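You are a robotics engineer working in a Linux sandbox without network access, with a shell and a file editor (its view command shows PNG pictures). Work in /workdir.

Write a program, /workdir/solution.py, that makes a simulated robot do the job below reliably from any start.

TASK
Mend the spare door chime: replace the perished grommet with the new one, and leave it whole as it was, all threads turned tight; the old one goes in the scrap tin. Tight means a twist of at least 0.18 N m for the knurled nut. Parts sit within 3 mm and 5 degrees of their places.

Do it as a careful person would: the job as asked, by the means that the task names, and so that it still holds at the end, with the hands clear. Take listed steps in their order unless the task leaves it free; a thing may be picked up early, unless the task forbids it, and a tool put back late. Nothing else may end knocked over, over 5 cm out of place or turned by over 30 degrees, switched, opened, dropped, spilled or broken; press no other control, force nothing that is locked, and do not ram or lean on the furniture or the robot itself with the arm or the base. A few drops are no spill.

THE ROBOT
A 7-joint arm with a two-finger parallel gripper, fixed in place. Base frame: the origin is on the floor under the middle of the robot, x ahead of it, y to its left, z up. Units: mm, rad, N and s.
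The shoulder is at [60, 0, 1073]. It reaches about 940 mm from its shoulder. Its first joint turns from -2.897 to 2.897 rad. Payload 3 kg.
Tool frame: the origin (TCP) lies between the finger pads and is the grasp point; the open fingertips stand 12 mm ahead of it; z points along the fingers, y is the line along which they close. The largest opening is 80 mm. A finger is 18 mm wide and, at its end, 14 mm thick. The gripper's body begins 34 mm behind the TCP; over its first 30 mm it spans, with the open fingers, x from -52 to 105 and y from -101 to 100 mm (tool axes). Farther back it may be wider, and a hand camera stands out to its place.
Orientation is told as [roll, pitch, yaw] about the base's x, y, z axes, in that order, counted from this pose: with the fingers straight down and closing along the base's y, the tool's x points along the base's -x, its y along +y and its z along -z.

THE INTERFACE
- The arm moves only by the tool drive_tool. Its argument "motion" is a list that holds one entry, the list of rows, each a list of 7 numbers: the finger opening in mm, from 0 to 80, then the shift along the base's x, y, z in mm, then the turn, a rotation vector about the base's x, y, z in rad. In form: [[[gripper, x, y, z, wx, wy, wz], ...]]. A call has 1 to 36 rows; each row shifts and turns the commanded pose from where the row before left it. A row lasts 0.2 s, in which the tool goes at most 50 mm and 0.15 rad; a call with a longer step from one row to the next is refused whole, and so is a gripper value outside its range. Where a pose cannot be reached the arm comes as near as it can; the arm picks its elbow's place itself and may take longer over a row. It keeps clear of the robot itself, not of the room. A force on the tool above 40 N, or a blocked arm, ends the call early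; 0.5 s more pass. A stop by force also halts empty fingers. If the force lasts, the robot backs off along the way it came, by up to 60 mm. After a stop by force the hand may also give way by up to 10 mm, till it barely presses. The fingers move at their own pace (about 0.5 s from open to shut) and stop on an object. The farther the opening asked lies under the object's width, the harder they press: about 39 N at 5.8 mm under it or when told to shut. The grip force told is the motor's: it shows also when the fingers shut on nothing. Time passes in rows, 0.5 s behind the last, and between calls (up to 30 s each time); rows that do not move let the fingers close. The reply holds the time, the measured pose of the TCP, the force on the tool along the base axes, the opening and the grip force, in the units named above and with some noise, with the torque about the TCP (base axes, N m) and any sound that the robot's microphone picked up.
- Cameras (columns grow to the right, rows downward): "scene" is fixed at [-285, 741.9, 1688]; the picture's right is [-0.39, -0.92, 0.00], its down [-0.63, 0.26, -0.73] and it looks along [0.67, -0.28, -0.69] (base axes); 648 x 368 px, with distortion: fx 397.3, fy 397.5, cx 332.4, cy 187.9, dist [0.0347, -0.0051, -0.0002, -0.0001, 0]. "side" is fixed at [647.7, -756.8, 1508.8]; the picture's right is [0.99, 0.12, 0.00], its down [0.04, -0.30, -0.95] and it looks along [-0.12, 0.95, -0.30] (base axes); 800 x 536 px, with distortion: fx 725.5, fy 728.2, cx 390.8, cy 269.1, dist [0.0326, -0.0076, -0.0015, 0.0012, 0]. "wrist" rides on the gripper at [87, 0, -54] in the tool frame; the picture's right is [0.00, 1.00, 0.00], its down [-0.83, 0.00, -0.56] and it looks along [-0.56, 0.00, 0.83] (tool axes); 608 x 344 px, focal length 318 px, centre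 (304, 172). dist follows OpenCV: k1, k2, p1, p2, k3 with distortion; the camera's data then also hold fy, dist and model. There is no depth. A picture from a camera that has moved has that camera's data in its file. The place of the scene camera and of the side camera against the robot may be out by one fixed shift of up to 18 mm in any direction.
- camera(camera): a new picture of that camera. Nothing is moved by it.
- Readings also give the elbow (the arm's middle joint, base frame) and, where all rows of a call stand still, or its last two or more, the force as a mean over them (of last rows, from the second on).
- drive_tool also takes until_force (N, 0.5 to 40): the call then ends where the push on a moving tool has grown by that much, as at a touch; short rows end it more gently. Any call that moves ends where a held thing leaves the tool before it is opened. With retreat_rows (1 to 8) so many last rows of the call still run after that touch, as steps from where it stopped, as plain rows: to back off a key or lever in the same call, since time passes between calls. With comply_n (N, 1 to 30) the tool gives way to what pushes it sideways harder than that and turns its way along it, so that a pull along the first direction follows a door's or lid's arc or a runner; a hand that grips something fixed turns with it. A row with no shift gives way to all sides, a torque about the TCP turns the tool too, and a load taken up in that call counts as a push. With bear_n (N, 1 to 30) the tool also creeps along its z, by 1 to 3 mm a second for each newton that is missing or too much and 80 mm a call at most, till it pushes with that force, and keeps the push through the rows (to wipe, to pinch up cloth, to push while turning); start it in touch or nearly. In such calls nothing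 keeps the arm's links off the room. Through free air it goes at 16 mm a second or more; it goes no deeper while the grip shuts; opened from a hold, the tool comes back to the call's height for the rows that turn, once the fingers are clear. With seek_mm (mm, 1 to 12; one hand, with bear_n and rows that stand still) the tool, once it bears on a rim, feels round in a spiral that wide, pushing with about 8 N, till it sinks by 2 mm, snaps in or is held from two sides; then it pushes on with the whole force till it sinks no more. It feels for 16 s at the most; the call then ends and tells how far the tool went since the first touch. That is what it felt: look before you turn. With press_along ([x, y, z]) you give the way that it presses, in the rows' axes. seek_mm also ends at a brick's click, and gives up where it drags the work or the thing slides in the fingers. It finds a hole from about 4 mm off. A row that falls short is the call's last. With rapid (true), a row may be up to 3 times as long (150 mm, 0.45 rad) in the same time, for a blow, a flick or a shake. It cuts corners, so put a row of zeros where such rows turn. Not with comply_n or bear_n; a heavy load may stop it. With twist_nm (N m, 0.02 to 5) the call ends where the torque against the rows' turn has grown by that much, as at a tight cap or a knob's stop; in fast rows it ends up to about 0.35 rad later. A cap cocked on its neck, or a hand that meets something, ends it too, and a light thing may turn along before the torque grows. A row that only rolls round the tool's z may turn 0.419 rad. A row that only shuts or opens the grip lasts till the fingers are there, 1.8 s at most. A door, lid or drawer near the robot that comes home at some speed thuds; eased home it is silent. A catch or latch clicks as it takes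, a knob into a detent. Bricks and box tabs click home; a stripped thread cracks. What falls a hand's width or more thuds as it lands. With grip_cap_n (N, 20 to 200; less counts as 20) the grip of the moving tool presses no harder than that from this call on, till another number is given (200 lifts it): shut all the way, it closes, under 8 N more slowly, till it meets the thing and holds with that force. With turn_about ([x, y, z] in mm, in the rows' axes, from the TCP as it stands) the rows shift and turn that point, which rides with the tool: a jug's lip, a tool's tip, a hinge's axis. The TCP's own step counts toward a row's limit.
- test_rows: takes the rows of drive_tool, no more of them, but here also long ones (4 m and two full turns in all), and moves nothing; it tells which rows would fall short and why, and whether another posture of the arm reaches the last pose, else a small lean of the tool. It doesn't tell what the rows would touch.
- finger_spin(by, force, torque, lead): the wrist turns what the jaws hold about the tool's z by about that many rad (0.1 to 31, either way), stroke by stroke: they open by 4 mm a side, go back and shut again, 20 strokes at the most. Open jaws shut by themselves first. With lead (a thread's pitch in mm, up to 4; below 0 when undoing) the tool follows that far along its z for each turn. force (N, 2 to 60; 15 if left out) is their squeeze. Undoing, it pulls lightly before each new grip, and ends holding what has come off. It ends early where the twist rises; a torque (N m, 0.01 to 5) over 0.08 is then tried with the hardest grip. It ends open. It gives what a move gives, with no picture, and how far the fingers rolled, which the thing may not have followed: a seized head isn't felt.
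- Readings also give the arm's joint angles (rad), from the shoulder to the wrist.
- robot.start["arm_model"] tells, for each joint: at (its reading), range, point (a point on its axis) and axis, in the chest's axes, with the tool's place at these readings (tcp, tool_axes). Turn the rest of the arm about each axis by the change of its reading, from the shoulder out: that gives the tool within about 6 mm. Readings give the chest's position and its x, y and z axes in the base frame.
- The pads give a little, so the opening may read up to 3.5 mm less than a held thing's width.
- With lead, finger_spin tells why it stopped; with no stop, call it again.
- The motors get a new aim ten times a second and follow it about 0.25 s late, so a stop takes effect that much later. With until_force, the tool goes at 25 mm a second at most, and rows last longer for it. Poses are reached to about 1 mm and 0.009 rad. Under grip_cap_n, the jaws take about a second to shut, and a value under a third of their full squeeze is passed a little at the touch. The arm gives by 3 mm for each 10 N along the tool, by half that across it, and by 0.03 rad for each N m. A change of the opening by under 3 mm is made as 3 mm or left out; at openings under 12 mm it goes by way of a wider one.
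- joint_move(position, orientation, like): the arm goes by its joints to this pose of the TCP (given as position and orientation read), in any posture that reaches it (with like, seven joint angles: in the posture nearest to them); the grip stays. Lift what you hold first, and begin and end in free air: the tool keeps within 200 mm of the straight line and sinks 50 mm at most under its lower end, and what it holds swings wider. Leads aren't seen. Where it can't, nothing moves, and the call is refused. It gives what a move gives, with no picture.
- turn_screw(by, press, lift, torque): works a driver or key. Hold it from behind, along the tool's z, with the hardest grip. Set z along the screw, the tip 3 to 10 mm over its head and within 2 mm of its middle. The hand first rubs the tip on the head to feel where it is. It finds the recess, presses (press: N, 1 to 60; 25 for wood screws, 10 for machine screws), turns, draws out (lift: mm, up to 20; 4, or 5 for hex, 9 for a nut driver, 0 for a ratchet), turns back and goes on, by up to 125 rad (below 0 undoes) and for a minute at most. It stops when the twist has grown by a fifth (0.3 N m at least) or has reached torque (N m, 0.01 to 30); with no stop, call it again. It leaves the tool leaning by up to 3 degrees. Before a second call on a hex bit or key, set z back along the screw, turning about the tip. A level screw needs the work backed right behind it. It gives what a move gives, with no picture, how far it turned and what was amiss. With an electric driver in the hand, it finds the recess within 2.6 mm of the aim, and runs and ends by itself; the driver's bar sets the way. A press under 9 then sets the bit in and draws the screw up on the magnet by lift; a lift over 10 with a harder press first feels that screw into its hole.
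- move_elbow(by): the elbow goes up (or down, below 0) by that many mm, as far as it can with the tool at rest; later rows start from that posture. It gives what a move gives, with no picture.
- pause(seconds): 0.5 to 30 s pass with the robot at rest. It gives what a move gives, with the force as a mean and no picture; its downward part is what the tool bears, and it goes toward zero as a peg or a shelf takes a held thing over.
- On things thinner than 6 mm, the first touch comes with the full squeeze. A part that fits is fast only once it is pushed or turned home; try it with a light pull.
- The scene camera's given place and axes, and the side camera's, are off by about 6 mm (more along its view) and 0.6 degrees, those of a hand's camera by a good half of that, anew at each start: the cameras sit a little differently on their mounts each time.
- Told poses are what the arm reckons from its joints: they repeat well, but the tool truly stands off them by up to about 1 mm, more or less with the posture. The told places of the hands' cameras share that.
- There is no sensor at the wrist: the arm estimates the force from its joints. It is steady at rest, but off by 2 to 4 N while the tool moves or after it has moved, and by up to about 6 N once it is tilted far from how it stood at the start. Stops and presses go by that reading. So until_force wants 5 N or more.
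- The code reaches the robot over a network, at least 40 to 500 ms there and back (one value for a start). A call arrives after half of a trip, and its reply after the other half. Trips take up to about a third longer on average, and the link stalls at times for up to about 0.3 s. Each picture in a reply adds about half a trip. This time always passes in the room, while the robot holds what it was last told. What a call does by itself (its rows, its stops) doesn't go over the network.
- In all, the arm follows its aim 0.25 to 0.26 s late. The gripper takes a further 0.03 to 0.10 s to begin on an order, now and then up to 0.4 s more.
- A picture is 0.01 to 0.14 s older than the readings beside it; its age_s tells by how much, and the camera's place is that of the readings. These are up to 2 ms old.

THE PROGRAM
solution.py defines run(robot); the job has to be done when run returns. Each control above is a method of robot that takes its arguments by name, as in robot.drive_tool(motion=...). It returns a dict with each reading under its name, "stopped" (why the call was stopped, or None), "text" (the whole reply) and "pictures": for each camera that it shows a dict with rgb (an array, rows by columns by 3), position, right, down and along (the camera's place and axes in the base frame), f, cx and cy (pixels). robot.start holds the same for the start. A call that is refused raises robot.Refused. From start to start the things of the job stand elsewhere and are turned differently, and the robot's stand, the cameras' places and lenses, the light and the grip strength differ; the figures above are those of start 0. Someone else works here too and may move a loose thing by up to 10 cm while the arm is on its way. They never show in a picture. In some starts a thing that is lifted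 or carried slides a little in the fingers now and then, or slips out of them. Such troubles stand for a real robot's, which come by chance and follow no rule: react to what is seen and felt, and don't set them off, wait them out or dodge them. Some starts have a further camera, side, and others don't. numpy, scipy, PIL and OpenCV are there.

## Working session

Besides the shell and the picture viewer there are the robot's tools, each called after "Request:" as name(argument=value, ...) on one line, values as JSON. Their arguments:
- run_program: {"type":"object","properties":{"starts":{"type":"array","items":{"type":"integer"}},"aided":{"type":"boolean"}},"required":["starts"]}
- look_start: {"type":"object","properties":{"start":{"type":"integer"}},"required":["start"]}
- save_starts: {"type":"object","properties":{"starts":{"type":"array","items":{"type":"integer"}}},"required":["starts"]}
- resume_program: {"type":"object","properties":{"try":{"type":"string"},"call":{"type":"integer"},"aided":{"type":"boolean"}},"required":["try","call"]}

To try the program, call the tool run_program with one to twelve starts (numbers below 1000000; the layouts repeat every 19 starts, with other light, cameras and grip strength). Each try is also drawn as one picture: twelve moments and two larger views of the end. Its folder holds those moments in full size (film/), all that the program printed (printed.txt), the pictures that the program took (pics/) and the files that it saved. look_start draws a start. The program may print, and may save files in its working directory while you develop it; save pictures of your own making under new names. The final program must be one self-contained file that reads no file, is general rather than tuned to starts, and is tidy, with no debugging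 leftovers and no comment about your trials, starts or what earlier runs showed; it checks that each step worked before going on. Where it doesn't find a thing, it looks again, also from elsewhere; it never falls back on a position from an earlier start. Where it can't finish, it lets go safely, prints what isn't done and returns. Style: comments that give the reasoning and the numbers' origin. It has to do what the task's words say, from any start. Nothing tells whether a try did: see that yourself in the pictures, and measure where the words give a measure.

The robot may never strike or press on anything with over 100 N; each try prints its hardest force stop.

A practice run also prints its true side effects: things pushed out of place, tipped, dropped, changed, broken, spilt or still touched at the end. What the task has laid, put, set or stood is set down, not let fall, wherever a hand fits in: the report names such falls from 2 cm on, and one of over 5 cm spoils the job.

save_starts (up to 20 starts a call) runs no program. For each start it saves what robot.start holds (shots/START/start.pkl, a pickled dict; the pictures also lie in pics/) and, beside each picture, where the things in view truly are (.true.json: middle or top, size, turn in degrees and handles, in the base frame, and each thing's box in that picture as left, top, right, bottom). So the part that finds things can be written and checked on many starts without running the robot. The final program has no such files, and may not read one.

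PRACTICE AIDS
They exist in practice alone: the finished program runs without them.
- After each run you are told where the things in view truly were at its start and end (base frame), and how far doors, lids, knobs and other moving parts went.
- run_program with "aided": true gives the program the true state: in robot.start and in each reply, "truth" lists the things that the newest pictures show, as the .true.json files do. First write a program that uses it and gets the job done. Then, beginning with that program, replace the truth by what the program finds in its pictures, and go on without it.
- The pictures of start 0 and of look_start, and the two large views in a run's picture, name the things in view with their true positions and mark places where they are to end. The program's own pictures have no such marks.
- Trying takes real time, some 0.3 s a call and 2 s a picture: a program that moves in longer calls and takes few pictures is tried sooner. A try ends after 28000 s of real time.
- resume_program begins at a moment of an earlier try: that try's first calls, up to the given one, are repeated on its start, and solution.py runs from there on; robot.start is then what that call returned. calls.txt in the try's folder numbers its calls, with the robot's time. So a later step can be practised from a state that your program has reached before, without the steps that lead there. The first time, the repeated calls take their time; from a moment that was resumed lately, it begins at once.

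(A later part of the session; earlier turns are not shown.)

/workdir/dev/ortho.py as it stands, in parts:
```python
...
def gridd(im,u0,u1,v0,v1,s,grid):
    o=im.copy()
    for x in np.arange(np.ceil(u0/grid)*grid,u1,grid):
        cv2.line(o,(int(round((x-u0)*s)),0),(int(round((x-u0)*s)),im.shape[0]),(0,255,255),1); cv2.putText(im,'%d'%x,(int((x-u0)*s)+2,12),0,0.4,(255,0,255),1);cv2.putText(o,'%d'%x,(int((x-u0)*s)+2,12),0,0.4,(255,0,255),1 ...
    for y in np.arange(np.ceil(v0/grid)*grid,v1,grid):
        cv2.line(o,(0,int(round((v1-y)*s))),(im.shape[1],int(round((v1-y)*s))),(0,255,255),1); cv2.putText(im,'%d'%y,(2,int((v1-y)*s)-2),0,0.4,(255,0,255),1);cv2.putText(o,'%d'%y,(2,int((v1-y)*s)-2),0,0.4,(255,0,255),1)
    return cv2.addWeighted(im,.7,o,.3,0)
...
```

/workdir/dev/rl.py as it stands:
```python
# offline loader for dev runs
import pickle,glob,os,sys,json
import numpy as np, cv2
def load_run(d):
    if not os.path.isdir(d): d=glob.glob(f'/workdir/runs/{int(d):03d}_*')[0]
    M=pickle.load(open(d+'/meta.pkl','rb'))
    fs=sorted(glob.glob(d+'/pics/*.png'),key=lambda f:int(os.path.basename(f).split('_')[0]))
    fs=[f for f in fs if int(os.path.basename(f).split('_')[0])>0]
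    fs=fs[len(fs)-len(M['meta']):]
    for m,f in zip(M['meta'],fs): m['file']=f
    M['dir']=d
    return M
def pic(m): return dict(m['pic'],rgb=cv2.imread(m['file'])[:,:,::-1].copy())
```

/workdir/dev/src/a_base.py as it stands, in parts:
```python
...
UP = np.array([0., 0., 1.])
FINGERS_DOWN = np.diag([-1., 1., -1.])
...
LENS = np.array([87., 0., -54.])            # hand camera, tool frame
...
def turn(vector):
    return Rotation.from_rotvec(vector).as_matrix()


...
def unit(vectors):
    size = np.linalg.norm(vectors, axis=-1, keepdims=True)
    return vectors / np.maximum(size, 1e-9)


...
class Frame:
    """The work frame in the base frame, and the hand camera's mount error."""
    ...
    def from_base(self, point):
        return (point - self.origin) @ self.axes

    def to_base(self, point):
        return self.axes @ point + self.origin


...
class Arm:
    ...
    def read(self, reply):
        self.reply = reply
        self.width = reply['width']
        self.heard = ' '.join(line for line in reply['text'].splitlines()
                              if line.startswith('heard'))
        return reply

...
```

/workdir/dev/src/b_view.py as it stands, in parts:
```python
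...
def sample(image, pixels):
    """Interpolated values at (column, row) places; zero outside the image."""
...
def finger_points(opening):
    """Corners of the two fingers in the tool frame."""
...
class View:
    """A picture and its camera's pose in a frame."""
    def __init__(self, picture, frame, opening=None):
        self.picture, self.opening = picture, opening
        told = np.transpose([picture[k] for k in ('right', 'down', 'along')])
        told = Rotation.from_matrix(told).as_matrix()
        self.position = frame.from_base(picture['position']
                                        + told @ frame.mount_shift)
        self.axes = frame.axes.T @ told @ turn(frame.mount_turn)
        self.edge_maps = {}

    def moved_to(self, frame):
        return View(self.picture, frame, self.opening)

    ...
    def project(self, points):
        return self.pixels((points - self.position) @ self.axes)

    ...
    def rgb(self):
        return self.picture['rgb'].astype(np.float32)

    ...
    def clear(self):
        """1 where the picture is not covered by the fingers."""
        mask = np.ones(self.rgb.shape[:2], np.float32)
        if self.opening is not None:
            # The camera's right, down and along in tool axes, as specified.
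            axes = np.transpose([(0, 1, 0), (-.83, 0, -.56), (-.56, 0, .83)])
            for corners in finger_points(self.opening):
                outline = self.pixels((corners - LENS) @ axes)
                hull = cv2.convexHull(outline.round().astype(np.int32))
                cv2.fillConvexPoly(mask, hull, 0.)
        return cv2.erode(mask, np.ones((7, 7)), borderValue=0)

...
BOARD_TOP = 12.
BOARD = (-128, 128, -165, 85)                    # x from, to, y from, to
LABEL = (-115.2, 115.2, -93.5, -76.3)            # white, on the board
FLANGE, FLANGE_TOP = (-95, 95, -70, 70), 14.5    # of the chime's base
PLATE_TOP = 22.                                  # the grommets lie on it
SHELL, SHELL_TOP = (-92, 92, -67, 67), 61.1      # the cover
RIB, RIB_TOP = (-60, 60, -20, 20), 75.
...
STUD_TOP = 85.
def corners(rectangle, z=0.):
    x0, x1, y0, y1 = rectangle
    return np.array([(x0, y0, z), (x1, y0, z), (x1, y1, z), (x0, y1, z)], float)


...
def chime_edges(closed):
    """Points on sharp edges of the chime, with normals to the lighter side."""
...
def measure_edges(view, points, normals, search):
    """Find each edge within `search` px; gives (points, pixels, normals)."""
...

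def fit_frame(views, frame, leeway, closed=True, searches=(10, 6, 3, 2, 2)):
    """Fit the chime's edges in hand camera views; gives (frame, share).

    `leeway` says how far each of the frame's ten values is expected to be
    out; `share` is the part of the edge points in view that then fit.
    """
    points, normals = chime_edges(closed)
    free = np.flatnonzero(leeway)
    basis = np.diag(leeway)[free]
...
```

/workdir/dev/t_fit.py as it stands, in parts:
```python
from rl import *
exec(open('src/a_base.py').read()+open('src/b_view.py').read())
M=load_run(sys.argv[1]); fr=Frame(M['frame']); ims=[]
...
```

View /tmp/a.png

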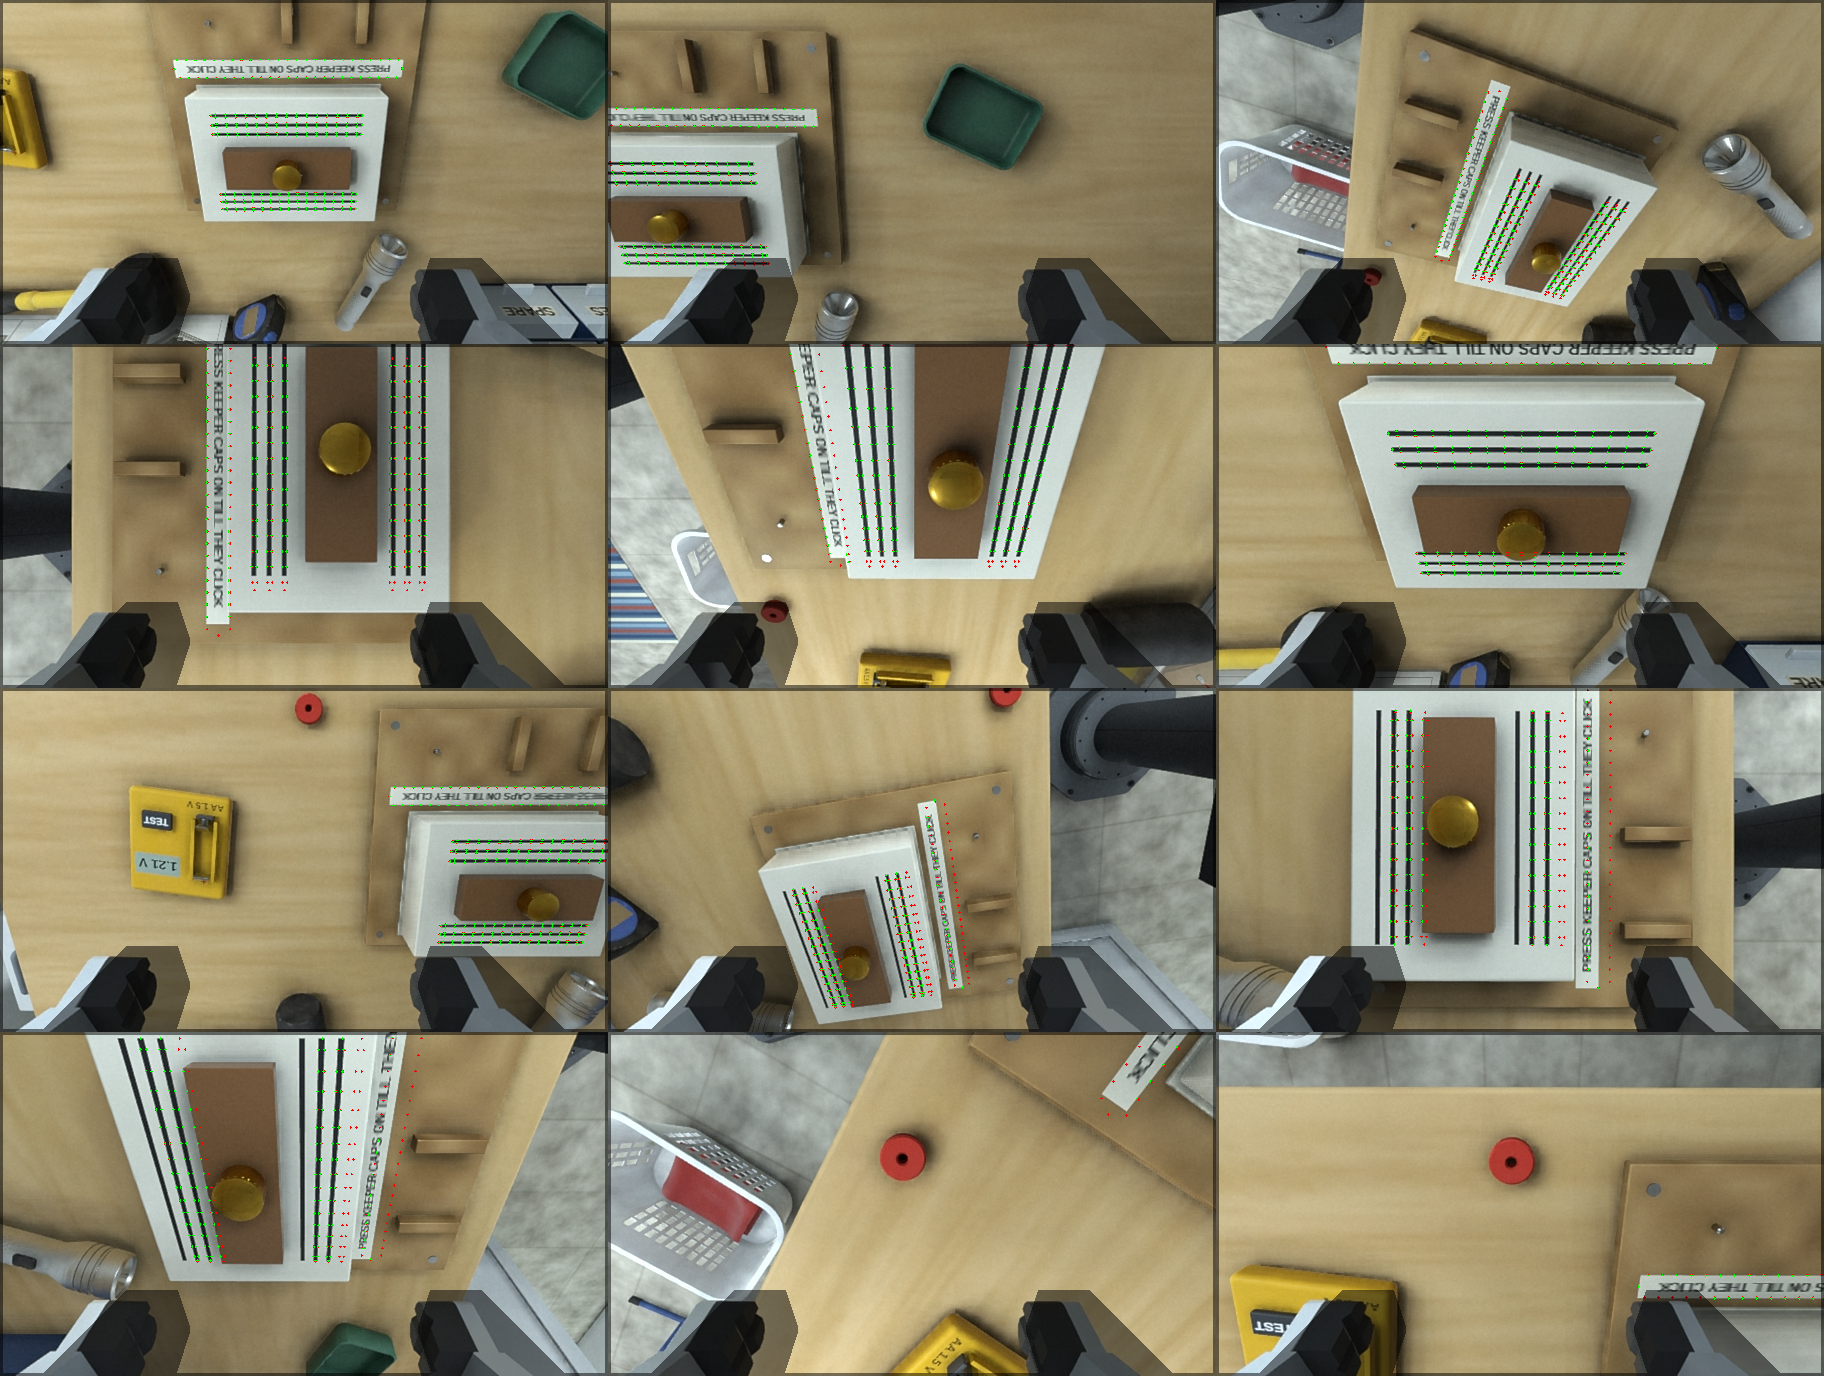

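```bash
cd /workdir/dev; python3 - <<'EOF'
s=open('src/b_view.py').read()
i=s.index('def fit_frame')
s=s[:i]+'''def snap_to_edges(view, frame, points, normals):
    """The frame, shifted by up to 18 mm to where the edges fit best.

    The stripes repeat every 9 mm, so a local fit alone could end one off.
    """
    steps = np.arange(-18, 18.1, 1.)
    shifts = np.array([(x, y, 0) for x in steps for y in steps])
    view = view.moved_to(frame)
    blue = view.rgb[..., 2].copy()
    light, dark = (view.project(points + shifts[:, None] + side * normals)
                   for side in (1.4, -1.4))
    contrast = np.tanh((sample(blue, light) - sample(blue, dark)) / 40)
    best = (contrast * sample(view.clear, dark)).sum(1).argmax()
    return Frame([*frame.values[:6], *frame.to_base(shifts[best]),
                  frame.heading])


def fit_frame(views, frame, leeway, closed=True):
    """Fit the chime's edges in hand camera views; gives (frame, share).

    `leeway` says how far each of the frame's ten values is expected to be
    out; `share` is the part of the edge points in view that then fit.
    """
    points, normals = chime_edges(closed)
    basis = np.diag(leeway)[np.flatnonzero(leeway)]
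    change, identity = np.zeros(len(basis)), np.eye(len(basis))
    views = [view.moved_to(snap_to_edges(view, frame, points, normals))
             for view in views]

    def misses(trial):
        tried = Frame(frame.values + trial @ basis)
        return np.concatenate([
            ((view.moved_to(tried).project(p) - pixels) * across).sum(1)
            for view, (p, pixels, across) in zip(views, found)])

    for search in (4, 3, 2, 2):
        found = [measure_edges(view, points, normals, search) for view in views]
        for scale in (16, 2, 0.5):      # Gauss-Newton, with Cauchy weights
            miss = misses(change)
            slopes = np.transpose([(misses(change + 1e-3 * step) - miss) / 1e-3
                                   for step in identity])
            weighed = slopes.T / (1 + (miss / scale) ** 2)
            change -= np.linalg.solve(weighed @ slopes + identity,
                                      weighed @ miss + change)
        fitted = Frame(frame.values + change @ basis)
        views = [view.moved_to(fitted) for view in views]
    seen = sum(sample(view.clear, view.project(points)).sum() for view in views)
    return fitted, (abs(misses(change)) < 1.5).sum() / max(seen, 30)
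'''
s=s.replace('''        self.picture, self.opening = picture, opening
''','''        self.picture, self.frame, self.opening = picture, frame, opening
''')
s=s.replace('''            for corners in finger_points(self.opening):
                outline = self.pixels((corners - LENS) @ axes)
                hull = cv2.convexHull(outline.round().astype(np.int32))
''','''            for finger in finger_points(self.opening):
                rays = (finger - LENS) @ axes - self.frame.mount_shift
                shape = self.pixels(rays @ turn(self.frame.mount_turn))
                hull = cv2.convexHull(shape.round().astype(np.int32))
''')
open('src/b_view.py','w').write(s)
EOF
cat > t_fit2.py <<'EOF'
from rl import *
import time
exec(open('src/a_base.py').read()+open('src/b_view.py').read())
np.set_printoptions(suppress=True,linewidth=200)
for d in sorted(glob.glob('../runs/011_*')):
    M=load_run(d); ms=M['meta'][:-3]; fr=Frame(ms[1]['frame']); t=time.time()
    V=[View(pic(m),fr,m['width']) for m in ms]
    f,sh=fit_frame(V,fr,[.008]*3+[4]*3+[5,5,5,.02])
    c=[t for t in ms[0]['truth'] if t['name']=='chime cover'][0]['centre']
    print(d,round(sh,2),(f.values[:6]*([1000]*3+[1]*3)).round(1),f.from_base(np.array(c)).round(1),round(time.time()-t,1))
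    print('   ',*[f.from_base(fit_frame([v],f,[0]*6+[2,2,2,0])[0].origin).round(1) for v in V])
    M['frame']=f.values; pickle.dump({k:M[k] for k in ('meta','frame')},open(d+'/meta.pkl','wb'))
EOF
python3 t_fit2.py
```

```text
../runs/011_start0 0.96 [ 2.5  1.8  4.3  2.8  2.1 -1.1] [ 1.1  0.7 45.7] 0.5
    [ 0.1 -0.  -0.1] [ 0.1  0.2 -0.1] [-0.3 -0.   0.2] [-0.2 -0.   0.1] [-0.2  0.1 -0.3] [ 0.1  0.2 -0.6] [ 0.2  0.2 -0.1] [ 0.3 -0.2 -0.1] [-0.3  0.2  0.3]
../runs/011_start11 0.97 [-0.4 -1.   0.3 -0.9 -1.   0.8] [ 0.4  0.1 45.3] 0.6
    [ 0.   0.1 -0. ] [-0.1 -0.   0.1] [ 0.2 -0.3  0.1] [-0.1 -0.   0.2] [-0.1  0.1  0. ] [0.1 0.  0. ] [-0.2 -0.   0.2] [ 0.  -0.2  0.1] [ 0.1  0.1 -0.1] [ 0.1  0.  -0. ]
../runs/011_start12 0.96 [ 2.9  0.8 -5.2  2.6 -0.8 -1.9] [ 0.5  0.3 44.7] 0.5
    [-0. -0. -0.] [ 0.   0.2 -0.5] [ 0.2  0.3 -0. ] [-0.2 -0.3 -0.5] [-0.1  0.1 -0.2] [ 0.3 -0.1  0.3] [ 0.  -0.   0.2] [ 0.  -0.1  0.2] [0.1 0.  0.1]
../runs/011_start2 0.97 [-1.8 -1.1 -2.  -0.4 -3.9 -1.1] [ 0.   0.2 44.7] 0.6
    [-0.1  0.1  0.1] [-0.2 -0.1  0.2] [-0.   0.1 -0.1] [ 0.1 -0.  -0.1] [0.1 0.  0.2] [-0.1  0.  -0.1] [ 0.2  0.  -0.2] [-0.   0.  -0.1] [-0.2  0.   0.2] [ 0.2  0.  -0. ]
../runs/011_start3 0.96 [-1.6  4.7  0.5  0.6 -0.1  0.3] [ 0.   0.1 45.3] 0.6
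    [ 0.2  0.1 -0.1] [ 0.   0.1 -0.3] [-0.1 -0.2  0.2] [0.2 0.  0.1] [-0.5  0.   0.2] [-0.   0.1 -0.2] [ 0.1 -0.1  0.3] [-0.2 -0.2  0.5] [ 0.1 -0.1 -0.1] [0.4 0.1 0.1]
../runs/011_start7 0.98 [ 0.1 -1.  -1.1  7.3  1.2  4.5] [ 0.6 -0.2 44.1] 0.6
    [-0.3  0.1 -0.1] [-0.   0.1 -0.3] [ 0.1  0.1 -0.2] [ 0.1 -0.1  0.1] [ 0.   0.1 -0. ] [-0.1  0.  -0. ] [ 0.  -0.1  0.1] [ 0.1 -0.   0.1] [-0.  -0.1  0. ] [0.1 0.1 0.1]
```

```bash
cd /workdir/dev; cat > t_col.py <<'EOF'
from rl import *
exec(open('src/a_base.py').read()+open('src/b_view.py').read())
np.set_printoptions(suppress=True,linewidth=200)
for d in sorted(glob.glob('../runs/011_*')):
    M=load_run(d); ms=M['meta']; fr=Frame(M['frame'])
    V=[View(pic(m),fr,m['width']) for m in ms]
    T={t['name']:t for m in ms for t in m['truth']}
    def c(p):
        p=np.array(p,float).reshape(-1,3)
        a=np.vstack([sample(v.tint,v.project(p))[sample(v.clear,v.project(p))>.9] for v in V]); return np.median(a,0),np.percentile(a,85,axis=0)-np.percentile(a,15,axis=0)
    w,ws=c([(80,0,61),(-80,0,61),(80,40,61),(-80,-40,61)])
    print(d,'white',w.round(2),ws.round(2))
    g=fr.from_base(np.array(T['new grommet']['centre']))
    for n,p in dict(bench=[(x,y,0) for x in (-160,160,200) for y in (-180,-150,-100,-50)],board=[(x,-150,12) for x in (-100,-35,30,90)],rib=[(40,0,75),(-40,0,75)],nut=[(0,0,92),(6,0,92),(0,-6,92)],red=[g+(7,0,2),g+(-7,0,2),g+(0,7,2)],tin=fr.from_base(np.array(T['chime scrap']['top'])),tester=[(350,-35,30),(330,-70,30)]).items():
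        m,s=c(p); print('   ',n,(m-w).round(2),s.round(2),end='')
    print()
EOF
python3 t_col.py; cat > t_o.py <<'EOF'
from rl import *
exec(open('src/a_base.py').read()+open('src/b_view.py').read())
from ortho import gridd
def orth(v,z,u0,u1,v0,v1,s,g=10):
    U,V=np.meshgrid(np.arange(u0,u1,1/s),np.arange(v1,v0,-1/s))
    return gridd(sample(v.rgb,v.project(np.dstack([U,V,0*U+z]))).astype(np.uint8)[:,:,::-1].copy(),u0,u1,v0,v1,s,g)
if __name__=='__main__':
    M=load_run('../runs/011_start7'); fr=Frame(M['frame']); V=[View(pic(m),fr,m['width']) for m in M['meta']]
    x,_=pickle.load(open('cal0.pkl','rb')); f0=Frame(x); f0=Frame([*x[:8],x[8],x[9]])
    a=np.hstack([orth(V[3],24,-100,100,-190,-90,3.5),orth(V[8],24,-100,100,-190,-90,3.5)])
    L=lambda n:View(pickle.load(open(f'../runs/{n}.pkl','rb')),f0,30)
    b=np.hstack([orth(L('007_start0/e5'),48,-100,100,-70,70,3.5),orth(L('005_start0/b2'),39,-100,100,-70,70,3.5)])
    cv2.imwrite('/tmp/a.png',np.vstack([a,b]))
EOF
python3 t_o.py
```

```text
../runs/011_start0 white [-0.04 -0.09  5.17] [0.01 0.01 0.22]
    bench [ 0.15 -0.29 -0.15] [0.02 0.04 0.34]    board [ 0.2  -0.32 -0.46] [0.03 0.04 0.11]    rib [ 0.29 -0.31 -0.92] [0.02 0.07 0.14]    nut [ 0.27 -1.06 -0.91] [0.05 0.11 0.22]    red [ 1.06 -0.12 -1.21] [0.05 0.03 0.09]    tin [-0.4  -0.13 -0.96] [0.01 0.01 0.13]    tester [ 0.15 -0.72 -0.4 ] [0.08 0.67 0.56]
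../runs/011_start11 white [ 0.06 -0.12  5.26] [0.01 0.01 0.17]
    bench [ 0.15 -0.29 -0.21] [0.01 0.04 0.42]    board [ 0.2  -0.32 -0.47] [0.03 0.04 0.18]    rib [ 0.3  -0.31 -0.91] [0.02 0.05 0.14]    nut [ 0.27 -1.05 -0.9 ] [0.06 0.13 0.21]    red [ 1.03 -0.14 -1.6 ] [0.57 0.1  0.68]    tin [-0.4  -0.13 -0.98] [0.01 0.   0.15]    tester [ 0.14 -0.66 -0.43] [0.1  0.8  0.61]
../runs/011_start12 white [ 0.04 -0.11  5.09] [0.01 0.01 0.2 ]
    bench [ 0.15 -0.29 -0.22] [0.02 0.04 0.25]    board [ 0.2  -0.32 -0.48] [0.02 0.05 0.2 ]    rib [ 0.3  -0.3  -0.92] [0.02 0.06 0.22]    nut [ 0.28 -1.07 -0.91] [0.05 0.2  0.28]    red [ 1.06 -0.13 -1.15] [0.05 0.03 0.11]    tin [-0.38 -0.13 -1.  ] [0.02 0.   0.02]    tester [ 0.11 -0.25 -0.77] [0.2  1.08 0.77]
../runs/011_start2 white [ 0.02 -0.08  5.29] [0.01 0.01 0.23]
    bench [ 0.15 -0.28 -0.17] [0.02 0.05 0.26]    board [ 0.18 -0.31 -0.4 ] [0.04 0.06 0.14]    rib [ 0.3  -0.31 -0.88] [0.02 0.06 0.19]    nut [ 0.28 -1.03 -0.85] [0.05 0.15 0.23]    red [ 1.04 -0.14 -1.63] [0.94 0.08 1.13]    tin [-0.4  -0.12 -0.9 ] [0.03 0.02 0.07]    tester [ 0.15 -0.69 -0.45] [0.08 0.71 0.54]
../runs/011_start3 white [-0.02 -0.06  5.45] [0.01 0.01 0.18]
    bench [ 0.15 -0.27 -0.15] [0.02 0.05 0.25]    board [ 0.19 -0.32 -0.43] [0.03 0.05 0.24]    rib [ 0.29 -0.29 -0.83] [0.02 0.06 0.22]    nut [ 0.28 -1.01 -0.8 ] [0.04 0.11 0.32]    red [ 1.05 -0.14 -1.25] [0.08 0.06 0.44]    tin [-0.38 -0.13 -0.94] [0.01 0.01 0.11]    tester [ 0.12 -0.65 -0.38] [0.03 0.65 0.53]
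../runs/011_start7 white [-0.06 -0.03  5.33] [0.01 0.01 0.17]
    bench [ 0.15 -0.28 -0.22] [0.02 0.04 0.23]    board [ 0.2  -0.31 -0.45] [0.03 0.04 0.13]    rib [ 0.3  -0.3  -0.91] [0.02 0.05 0.2 ]    nut [ 0.26 -1.01 -0.9 ] [0.06 0.12 0.2 ]    red [ 1.04 -0.1  -1.12] [0.08 0.02 0.12]    tin [-0.38 -0.12 -0.96] [0.03 0.01 0.04]    tester [ 0.15 -0.66 -0.53] [0.1  0.7  0.54]
```

View /tmp/a.png

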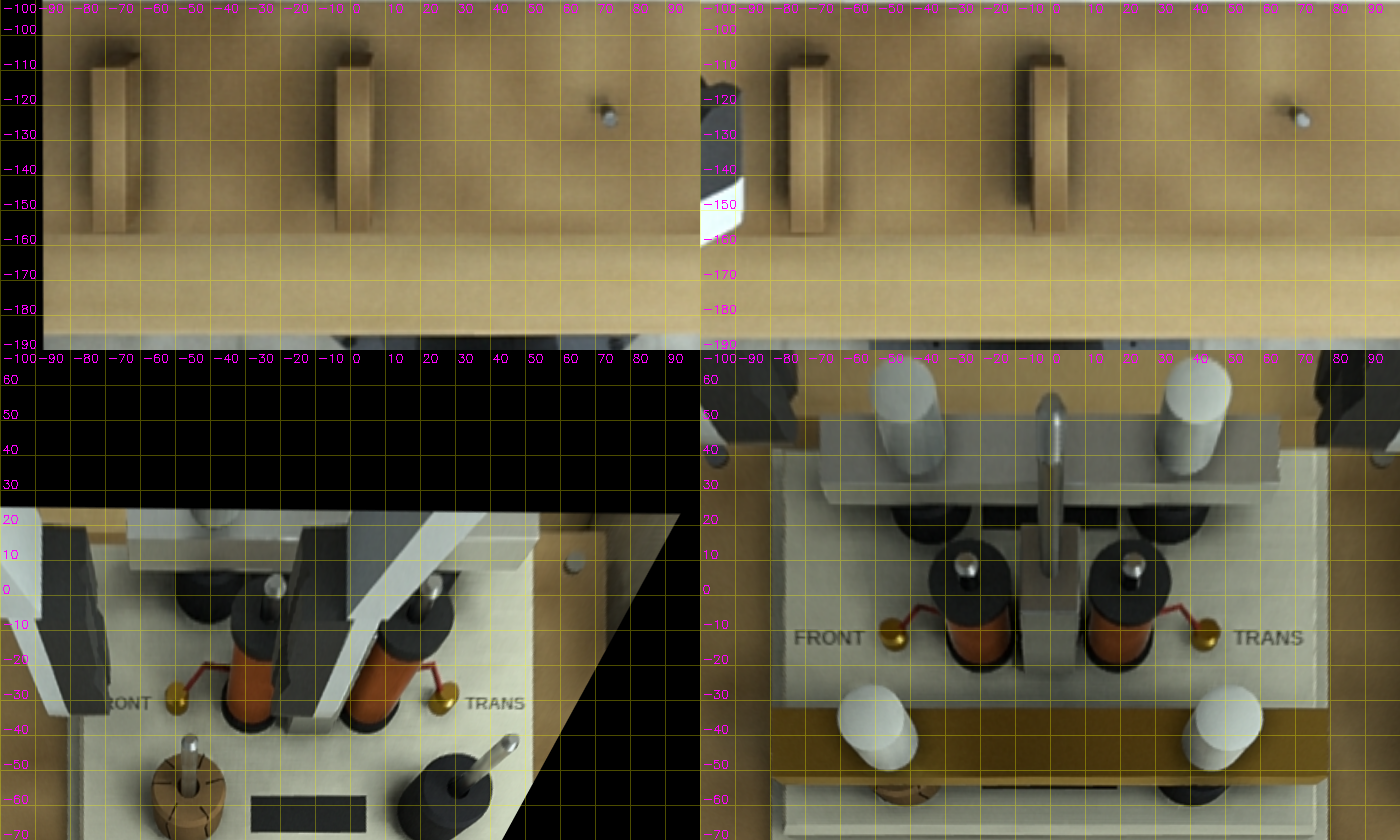

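```bash
cd /workdir/dev; cat > src/c_parts.py <<'EOF'


# ----------------------------------------------------------------- the parts
# Tints as in View.tint, measured against the white of the cover. They held
# to 0.03 in colour and 0.3 in brightness under all the lights seen.

WHITE = (0., 0., -0.1)
WOOD = (0.17, -0.29, -0.3)
BRASS = (0.27, -1.04, -0.8)
STEEL = (0., 0.03, -0.5)
RED = (1.05, -0.13, -1.25)
TAN = (0.33, -0.42, -0.85)
BLACK = (0., 0.1, -1.6)
GREEN = (-0.39, -0.13, -0.95)


def likeness(tints, tint):
    """From 0 to 1: how much the tints look like the given one."""
    # Stronger colours vary more with shade and gloss.
    colour = 0.06 + 0.2 * np.hypot(tint[0], tint[1])
    off = (tints - np.float32(tint)) / np.float32((colour, colour, 0.7))
    return np.exp(-0.5 * (off ** 2).sum(-1))


def circle(radius, z, degrees):
    """Points on a level circle, and their tangents."""
    x, y = np.cos(np.radians(degrees)), np.sin(np.radians(degrees))
    return np.c_[radius * x, radius * y, 0 * x + z], np.c_[-y, x, 0 * x]


def sides(rectangle, z, spacing):
    points, normals = outline(rectangle, z, spacing)
    return points, np.cross(UP, normals)


class Shape:
    """How a part looks and what room it takes, about its own middle.

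    edges: lists of (points, tangents); inside, outside: points that have and
    that lack its tint; solids: clouds whose hulls it fills.
    """
    round = False

    def __init__(self, size, tint, edges, inside, outside, solids):
        self.size, self.tint, self.solids = np.array(size, float), tint, solids
        self.points, self.tangents = map(np.vstack, zip(*edges))
        self.inside, self.outside = np.vstack(inside), np.vstack(outside)


class Round(Shape):
    """A short cylinder, drawn with its top and its x side to the camera."""
    round = True

    def __init__(self, diameter, height, tint, through=False):
        self.through = through      # a hole right through: either way up
        r, z = diameter / 2, height / 2
        whole, near = np.arange(0, 360, 20), np.arange(-70, 71, 20)
        flanks = np.array([(0.1 * r, side * r, level * z)
                           for side in (-1, 1) for level in (-0.5, 0.5)])
        edges = [circle(r, z, whole), circle(r, -z, near), (flanks, [UP] * 4)]
        if through:
            edges.append(circle(3., z, whole[::3]))
        super().__init__(
            (diameter, diameter, height), tint, edges,
            [circle(0.7 * r, z, whole[::2])[0], circle(r, 0, near[1:-1])[0]],
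            [circle(r + 3, z, near + 180)[0], circle(r + 3, -z, near)[0]],
            [np.vstack([circle(r, level, whole)[0] for level in (-z, z)])])


def block(rectangle, bottom, top):
    return np.vstack([corners(rectangle, bottom), corners(rectangle, top)])


def bar_shape(length, peg, tint):
    face = -length / 2, length / 2, -10, 10
    holes = [(points + (x, 0, 0), tangents) for x in (-peg, peg)
             for points, tangents in [circle(3.2, 3, np.arange(0, 360, 45))]]
    ends = [(np.array([(x, y, 3) for x in face[:2] for y in (-7, -3, 3, 7)]),
             [(0, 1, 0)] * 8)]
    return Shape((length, 20, 6), tint, [sides(face, 3, 12)] + holes + ends,
                 [outline(np.add(face, (3, -3, 4, -4)), 3, 12)[0]],
                 [outline(np.add(face, (-6, 6, -6, 6)), 0, 12)[0]],
                 [block(face, -3, 3)])


def cover_shape():
    shell, rib = SHELL_TOP - 45, RIB_TOP - 45       # its middle sits 45 high
    ends = np.array([(x, (stripe[2] + stripe[3]) / 2, shell)
                     for stripe in STRIPES for x in stripe[:2]])
    return Shape((184, 134, 60), WHITE,
                 [sides(stripe, shell, 30) for stripe in STRIPES]
                 + [sides(RIB, rib, 8), (ends, [(0, 1, 0)] * len(ends))],
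                 [outline((-78, 78, -57, 57), shell, 20)[0]],
                 [outline((-54, 54, -15, 15), rib, 12)[0]],
                 [block(SHELL, -30, shell), block(RIB, shell, rib)])


def tin_shape():
    rim = sides((-50, 50, -37.5, 37.5), 14, 7)
    straight = abs(rim[0][:, :2]).sum(1) < 78       # its corners are round
    walls = [(-50, 50, -37.5, -34), (-50, 50, 34, 37.5),
             (-50, -46, -37.5, 37.5), (46, 50, -37.5, 37.5)]
    return Shape((100, 75, 28), GREEN, [(rim[0][straight], rim[1][straight])],
                 [outline((-44, 44, -31, 31), 14, 12)[0]],
                 [outline((-58, 58, -45, 45), 0, 12)[0]],
                 [block(wall, -14, 14) for wall in walls]
                 + [block((-50, 50, -37.5, 37.5), -14, -10)])


NUT, CAP = Round(26, 17, BRASS), Round(17, 14, WHITE)
NEW, PERISHED, SOUND = (Round(26, 11, tint, through=True)
                        for tint in (RED, TAN, BLACK))
COVER, TIN = cover_shape(), tin_shape()


class Sight:
    """Finds the poses of shapes in views."""

    def __init__(self, views):
        spots = np.array([(x, y, SHELL_TOP) for x in (-80, 80)
                          for y in (-40, 0, 40)])
        self.white = np.median(np.vstack([
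            sample(view.tint, pixels)[sample(view.clear, pixels) > 0.9]
            for view in views for pixels in [view.project(spots)]]), axis=0)
        self.random = np.random.default_rng(0)

    def like(self, view, tint):
        if tint not in view.likeness:
            view.likeness[tint] = likeness(view.tint - self.white, tint)
        return view.likeness[tint]

    def rate(self, view, shape, centres, axes, blur):
        """How well each pose explains the view's edges and tints, 0 to 1."""
        if shape.round:
            toward, up = view.position - centres, axes[:, :, 2]
            up = up * np.where((toward * up).sum(1) < 0, -1, 1)[:, None]
            side = unit(np.cross(up, toward))
            axes = np.stack([np.cross(side, up), side, up], axis=2)
        origins = ((centres - view.position) @ view.axes)[:, None]
        turned = axes.transpose(0, 2, 1) @ view.axes

        def pixels(points):
            return view.pixels(origins + points @ turned)

        def mean(values, places, unseen):
            seen = sample(view.clear, places)
            return (values * seen + unseen * (1 - seen)).mean(1)

        places = pixels(shape.points)
        x, y = unit(pixels(shape.points + shape.tangents) - places).T
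        xx, xy, yy = sample(view.edges(blur), places).T
        across = np.sqrt(abs(xx * y * y - 2 * xy * x * y + yy * x * x))
        along = np.sqrt(abs(xx * x * x + 2 * xy * x * y + yy * y * y))
        # An edge half counts at a slope of 0.06: some 10 % in brightness.
        edge = np.maximum(across - along, 0).T
        edge = mean(edge / (edge + 0.06), places, 0.35)
        like = self.like(view, shape.tint)
        inside, outside = (mean(sample(like, places), places, 0.4) for places
                           in (pixels(shape.inside), pixels(shape.outside)))
        return 0.65 * edge + 0.35 * inside * (1 - 0.6 * outside)

    def fit(self, views, shape, centres, axes, spread, basis=np.eye(3)):
        """Best (rating, centre, axes) near the given poses.

        The best poses are bred with ever smaller changes, first on blurred
        edges, then on sharp ones. `spread` is the size of the first changes:
        three shifts and three turns, along and about the axes of `basis`.
        """
        centres, axes = np.reshape(centres, (-1, 3)), np.reshape(axes, (-1, 3, 3))
        for scale in 0.8 ** np.arange(17):
            blur = 2.5 if scale > 0.4 else 1.1
            rating = np.mean([self.rate(view, shape, centres, axes, blur)
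                              for view in views], axis=0)
            best = np.argsort(-rating)[:20]
            result = rating[best[0]], centres[best[0]], axes[best[0]]
            parents = np.resize(best, 320)
            change = self.random.normal(size=(320, 6)) * spread * scale
            change[:20] = 0
            centres = centres[parents] + change[:, :3] @ basis.T
            axes = turn(change[:, 3:] @ basis.T) @ axes[parents]
        return result
EOF
sed -i 's/        self.edge_maps = {}/        self.edge_maps, self.likeness = {}, {}/' src/b_view.py
cat > tl.py <<'EOF'
from rl import *
import time
np.set_printoptions(suppress=True,linewidth=200,precision=2)
exec(''.join(open(f).read() for f in sorted(glob.glob('/workdir/dev/src/*.py'))))
def draw(im,v,shape,c,R,col=(0,255,0),s=1):
    if shape.round:
        t=v.position-c; up=R[:,2]*np.sign(t@R[:,2]); side=unit(np.cross(up,t)); R=np.stack([np.cross(side,up),side,up],1)
    for x in v.project(c+shape.points@R.T): cv2.circle(im,tuple(((x+.5)*s*16-8).round().astype(int).clip(-99999,99999)),16,col,-1,shift=4)
def crop(v,shape,c,R,half=70,s=2):
    im=cv2.resize(v.picture['rgb'][:,:,::-1],None,fx=s,fy=s,interpolation=cv2.INTER_CUBIC); draw(im,v,shape,c,R,s=s)
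    q=v.project(c).clip(0,(607,343))*s
    return cv2.getRectSubPix(im,(2*half*s,2*half*s),(float(q[0]),float(q[1])))
def sheet(ims,cols,f='/tmp/a.png'):
    ims=list(ims)
    while len(ims)%cols: ims.append(ims[0]*0)
    cv2.imwrite(f,np.vstack([np.hstack(ims[i:i+cols]) for i in range(0,len(ims),cols)]))
EOF
cat > t_fit3.py <<'EOF'
from tl import *
ims=[]
for d in sorted(glob.glob('../runs/011_*')):
    M=load_run(d); ms=M['meta']; fr=Frame(M['frame'])
    V=[View(pic(m),fr,m['width']) for m in ms]; S=Sight(V)
    g=[t for m in ms for t in m['truth'] if t['name']=='new grommet'][0]; c=fr.from_base(np.array(g['centre']))
    seeds=Rotation.random(200,random_state=1).as_matrix(); t=time.time()
    r,p,R=S.fit(V[-3:],NEW,np.tile(c+(3,-3,2),(200,1)),seeds,[3,3,3,.2,.2,0])
    print(d,round(r,2),p,p-c,np.degrees(np.arccos(abs(R[2,2]))).round(1),g['tilt'],round(time.time()-t,2))
    ims+=[crop(v,NEW,p,R,50) for v in V[-3:-1]]
x,_=pickle.load(open('cal0.pkl','rb')); f0=Frame(x)
def L(n):
    p=pickle.load(open(f'../runs/{n}.pkl','rb')); v=View(p,f0,p['width']); v.tcp=f0.from_base(p['tcp']); v.R=f0.axes.T@p['R']; return v
S=Sight([L('002_start0/v%d'%i) for i in (1,2,3)])
v=L('005_start0/b2'); v2=L('007_start0/e5')
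for n,vv,p in (('brass',v,(0,-42,39)),('steel',v,(20,42,39)),('cap',v,(46,-42,53)),('capside',v,(46,-50,46)),('tan',v2,(-46,-50,33)),('tan',v2,(-39,-45,33)),('tanside',v2,(-44,-55,27)),('black',v2,(46,-50,33)),('plate',v,(-70,0,22))): print(n,sample(vv.tint,vv.project(np.array([p],float)))[0]-S.white)
LONG=bar_shape(160,46,BRASS)
for n,sh,c0 in (('f1',PERISHED,(0,0,7)),('f5-46',CAP,(0,0,6)),('f546',CAP,(0,0,6)),('g3',NUT,(0,0,5)),('f3',LONG,(-25,0,8)),('g1',COVER,(0,0,30))):
    v=L('008_start0/'+n)
    r,p,R=S.fit([v],sh,v.tcp+v.R@c0,v.R@FINGERS_DOWN,[3,.5,3,0,.15,0],v.R)
    T=v.R.T@R; print(n,round(r,2),v.R.T@(p-v.tcp),np.degrees(np.arctan2(T[0,2],-T[2,2])).round(1),p,[(f0.from_base(np.array(t['centre'])),t['tilt']) for t in v.picture['truth'] if 'centre' in t and np.linalg.norm(f0.from_base(np.array(t['centre']))-p)<12])
    ims.append(cv2.resize(crop(v,sh,p,R,70 if sh.round else 200),(200,200),interpolation=cv2.INTER_AREA))
sheet(ims,6)
EOF
python3 t_fit3.py
```

```text
../runs/011_start0 0.79 [ -25.66 -119.34   16.12] [-0.5  -0.53 -1.6 ] 4.5 0 0.21
../runs/011_start11 0.61 [-142.52   21.86   12.77] [ 0.65 -0.17  0.44] 89.0 90 0.19
../runs/011_start12 0.77 [207.24 -68.35   5.44] [0.27 0.66 0.75] 5.5 0 0.17
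../runs/011_start2 0.69 [-136.9   -31.17   10.72] [ 0.22 -0.26 -1.  ] 51.6 47 0.18
../runs/011_start3 0.77 [  69.2  -171.16    9.56] [ 0.03 -0.11 -3.79] 50.6 53 0.17
../runs/011_start7 0.77 [ 196.42 -164.34    3.75] [-0.25  0.77 -0.32] 16.1 0 0.18
brass [ 0.3  -0.97 -1.13]
steel [ 0.02  0.01 -0.49]
cap [-0.02  0.05  0.09]
capside [-0.    0.02 -0.03]
tan [ 0.24 -0.32 -0.68]
tan [ 0.22 -0.31 -0.67]
tanside [ 0.23 -0.33 -0.79]
black [-0.02  0.12 -1.22]
plate [ 0.01 -0.05 -0.55]
f1 0.52 [-10.41  -0.11  18.  ] 8.2 [-44.72 -31.98  48.36] []
f5-46 0.49 [0.92 2.76 6.1 ] 6.3 [-48.55 -42.91  64.05] [(array([-44.75, -40.91,  64.35]), 0)]
f546 0.51 [-7.25  1.62 13.54] 22.8 [ 44.43 -34.69  53.61] [(array([ 47.17, -42.56,  61.35]), 4)]
g3 0.61 [-9.42 -0.7  13.44] 4.1 [  0.79   8.21 107.81] [(array([  1.32,   0.69, 115.35]), 0)]
f3 0.41 [-25.28  -0.05   3.97] 4.2 [ -0.16 -42.22  63.63] [(array([ -0.2 , -41.73,  59.35]), 1)]
g1 0.57 [ 1.35  0.29 31.09] -0.9 [  1.11  -0.35 128.66] [(array([  2.03,  -0.02, 129.35]), 0)]
```

View /tmp/a.png

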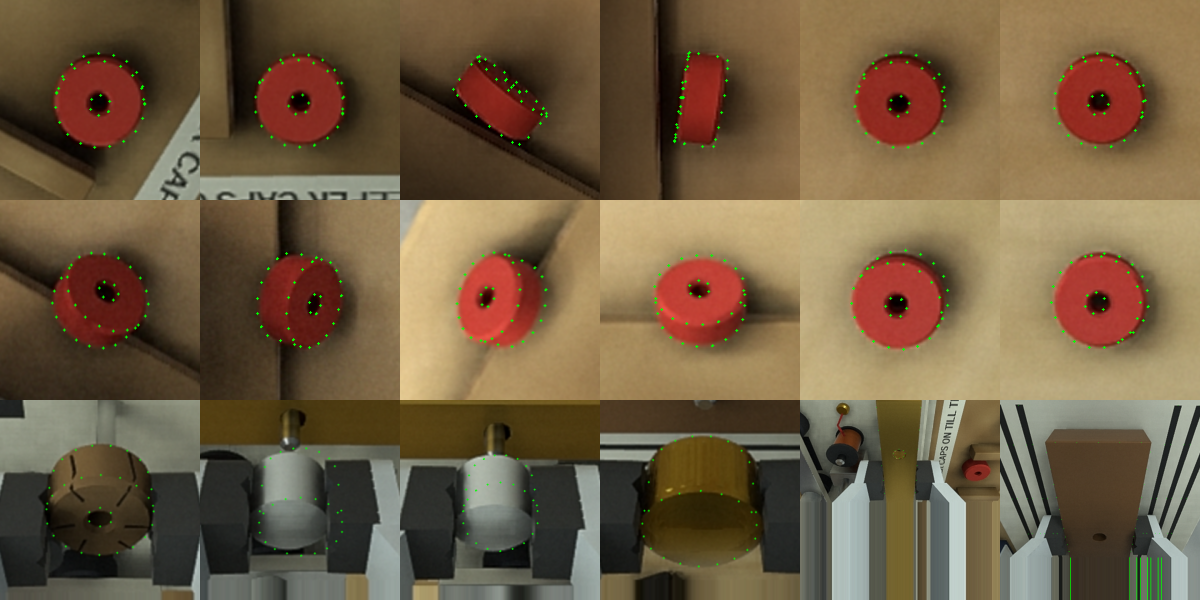

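```bash
cd /workdir/dev; python3 - <<'EOF'
s=open('src/c_parts.py').read()
s=s.replace("TAN = (0.33, -0.42, -0.85)","TAN = (0.23, -0.32, -0.75)").replace("BLACK = (0., 0.1, -1.6)","BLACK = (0., 0.1, -1.3)").replace("WHITE = (0., 0., -0.1)","WHITE = (0., 0.02, -0.1)")
s=s.replace('''    that lack its tint; solids: clouds whose hulls it fills.
    """
    round = False

    def __init__(self, size, tint, edges, inside, outside, solids):
        self.size, self.tint, self.solids = np.array(size, float), tint, solids
''','''    that lack its tint; solids: clouds whose hulls it fills; grips: the
    middles of the places to hold it by, each `grip_size` wide and high.
    """
    round = through = False

    def __init__(self, size, tint, edges, inside, outside, solids,
                 grips=((0, 0, 0),), grip_size=None):
        self.size, self.tint, self.solids = np.array(size, float), tint, solids
        self.grips = np.array(grips, float)
        self.grip_width, self.grip_height = grip_size or size[1:]
''')
s=s.replace('''        edges = [circle(r, z, whole), circle(r, -z, near), (flanks, [UP] * 4)]
''','''        # The rims are rounded a little.
        edges = [circle(r - 0.3, z - 0.2, whole), circle(r - 0.3, 0.2 - z, near),
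                 (flanks, [UP] * 4)]
''')
s=s.replace('''    return Shape((length, 20, 6), tint, [sides(face, 3, 12)] + holes + ends,''','''    # Held in its middle, the hand's body would come down on the stud.
    return Shape((length, 20, 6), tint, [sides(face, 3, 8)] + holes + ends,''')
s=s.replace('''                 [block(face, -3, 3)])''','''                 [block(face, -3, 3)], grips=((-27, 0, 0), (27, 0, 0)))''')
s=s.replace('''                 [block(SHELL, -30, shell), block(RIB, shell, rib)])''','''                 [block(SHELL, -30, shell), block(RIB, shell, rib)],
                 grips=[(0, 0, rib - 6)], grip_size=(40, 12))''')
s=s.replace('''COVER, TIN = cover_shape(), tin_shape()
''','''COVER, TIN = cover_shape(), tin_shape()
# name, shape, y of its middle, x of its pegs
BARS = (('long bar', bar_shape(160, 46, BRASS), -42., 46.),
        ('short bar', bar_shape(132, 38, STEEL), 42., 38.))


class Part:
    """A loose thing and where it was last seen; no centre while it is lost."""

    def __init__(self, name, shape, centre=None):
        self.name, self.shape = name, shape
        self.home = None if centre is None else np.array(centre, float)
        self.centre, self.axes = self.home, np.eye(3)
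        self.last_known = np.zeros(3)

    @property
    def lean(self):
        return np.arccos(np.clip(self.axes[2, 2], -1, 1))

    @property
    def yaw(self):
        return np.arctan2(self.axes[1, 0], self.axes[0, 0])

    def lose(self, near):
        self.centre, self.last_known = None, near
''')
open('src/c_parts.py','w').write(s)
EOF
cat > src/d_bench.py <<'EOF'


# ----------------------------------------------------------------- the bench

def grid(rectangle, z, spacing):
    x0, x1, y0, y1 = rectangle
    xs, ys = (np.linspace(a, b, int((b - a) / spacing) + 2)
              for a, b in ((x0, x1), (y0, y1)))
    return np.array([(x, y, z) for x in xs for y in ys])


def spot(x, y, half):
    return x - half, x + half, y - half, y + half


# Underside of the hand above its fingers (body, box, camera, wrist), in the
# tool frame; each lies some 2 mm higher in truth.
HAND = np.vstack([grid(field, z, 7.) for field, z in (
    ((-20, 20, -101, 101), -33), ((-33, 33, -101, 101), -50),
    ((-52, -25, -18, 18), -45), ((25, 60, -18, 18), -45),
    ((60, 105, -28, 28), -35), ((-55, 55, -55, 55), -100))])

# The bar is laid on the two rests on the board, far enough to the left that
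# the fingers come down between them.
RESTS, RESTS_TOP = [(x - 5, x + 5, -157, -109) for x in (-69, 0)], 24.
ON_RESTS = np.array([-35., -133., RESTS_TOP + 3])
PEG_TOP = 50.
FIXTURES = (
    [(BOARD, BOARD_TOP), (LABEL, BOARD_TOP + 0.1), (FLANGE, FLANGE_TOP),
     ((-88, 88, -63, 63), PLATE_TOP), (spot(73, -124, 3), 24.),     # a pin
     ((-35, 35, -12, 12), 50.), (spot(0, 0, 3), STUD_TOP)]          # coils
    + [(rest, RESTS_TOP) for rest in RESTS]
    + [(spot(x, 0, 3), 58.) for x in (-23, 23)]                     # plungers
    + [(spot(x, -15, 5), 28.) for x in (-44, 44)]                   # terminals
    + [(spot(x, y, 5), BOARD_TOP + 1) for x in (-114, 114) for y in (-151, 73)]
    + [(spot(x, y, 2.5), PEG_TOP) for _, _, y, peg in BARS for x in (-peg, peg)])


def hand_points(opening):
    fingers = [ndimage.zoom(finger.reshape(3, 2, 2, 3), (3, 2, 2, 1), order=1)
               for finger in finger_points(opening)]
    return np.vstack([HAND, np.reshape(fingers, (-1, 3))])


def disc(radius):
    return cv2.getStructuringElement(cv2.MORPH_ELLIPSE, (2 * radius + 1,) * 2)


class Bench:
    """A height map of the bench top and of all that stands on it."""

    CELL, CORNER, SHAPE = 2., np.array([-480., -340.]), (320, 480)
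    CLUTTER = 72.       # the most that is assumed of what is not wood

    def __init__(self, views, sight):
        self.parts = []
        rows, columns = np.indices(self.SHAPE)
        self.places = np.dstack([columns, rows]) * self.CELL + self.CORNER
        # A ray that ends on wood (or on the grommet or the tin, which are
        # mapped as parts) has passed through empty space.
        bare = [view.clear * cv2.medianBlur(np.max(
            [sight.like(view, tint) for tint in (WOOD, RED, GREEN)], axis=0), 5)
            for view in views]
        self.ground = np.zeros(self.SHAPE, np.float32)
        for z in np.arange(0., self.CLUTTER, 6.):
            level = np.dstack([self.places, 0 * rows + z])
            empty = np.max([sample(mask, view.project(level))
                            for mask, view in zip(bare, views)], axis=0) > 0.3
            self.ground[~empty] = z + 6
        self.ground = cv2.morphologyEx(self.ground, cv2.MORPH_OPEN, disc(2))
        # Before the first row that is mostly wood, the bench has ended.
        beside = abs(self.places[0, :, 0]) < 200
        front = ((self.ground[:, beside] == 0).mean(1) > 0.6).argmax()
        self.ground[:front + 3] = 0
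        board = self.footprint(corners(np.add(BOARD, (-12, 12, -12, 12))))
        self.ground[board] = 0
        self.known = (self.ground == 0) & (rows >= front)
        for field, top in FIXTURES:
            self.paint(self.ground, corners(field, top))

    def cells(self, points):
        return (points[..., :2] - self.CORNER) / self.CELL

    def footprint(self, cloud):
        mask = np.zeros(self.SHAPE, np.uint8)
        hull = cv2.convexHull(self.cells(cloud).round().astype(np.int32))
        return cv2.fillConvexPoly(mask, hull, 1) > 0

    def paint(self, heights, cloud):
        np.maximum(heights, self.footprint(cloud) * cloud[:, 2].max(),
                   out=heights, casting='unsafe')

    def heights(self, without=None, margin=0.):
        heights = self.ground.copy()
        for part in self.parts:
            if part is not without and part.centre is not None:
                for solid in part.shape.solids:
                    self.paint(heights, part.centre + solid @ part.axes.T)
        return cv2.dilate(heights, disc(int(margin / self.CELL)))

    def under(self, heights, points):
        return sample(heights, self.cells(points))

    def clearance(self, heights, cloud, positions, axes):
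        """Least height over the map of a tool-frame cloud, at each pose."""
        points = positions[:, None] + cloud @ axes.transpose(0, 2, 1)
        return (points[..., 2] - self.under(heights, points)).min(1)

    def in_sight(self, heights, camera, target):
        line = target + np.outer(np.arange(10., 130., 4.), unit(camera - target))
        return (line[:, 2] > self.under(heights, line) - 2).all()

    def room(self, heights, kept_free=()):
        """How far each cell is from any step, any clutter and the edge."""
        flat = cv2.morphologyEx(heights, cv2.MORPH_GRADIENT, disc(1)) == 0
        flat &= self.known & (heights <= BOARD_TOP)
        for cloud in kept_free:
            flat &= ~self.footprint(cloud)
        return ndimage.distance_transform_edt(flat).astype('f4') * self.CELL
EOF
cat > t_b.py <<'EOF'
from tl import *
ims=[]
for d in sorted(glob.glob('../runs/011_*')):
    M=load_run(d); ms=M['meta'][:-3]; fr=Frame(M['frame'])
    V=[View(pic(m),fr,m['width']) for m in ms]; S=Sight(V); t=time.time()
    B=Bench(V,S); print(time.time()-t)
    im=cv2.applyColorMap((B.ground*3).clip(0,255).astype(np.uint8),cv2.COLORMAP_JET); im[~B.known]//=2; im[B.room(B.heights())>20]=(200,200,200)
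    ims.append(im[::-1])
sheet(ims,3)
EOF
python3 t_b.py
```

```text
0.6963400840759277
0.7268617153167725
0.6717240810394287
0.8809618949890137
0.7812190055847168
0.6971249580383301
```

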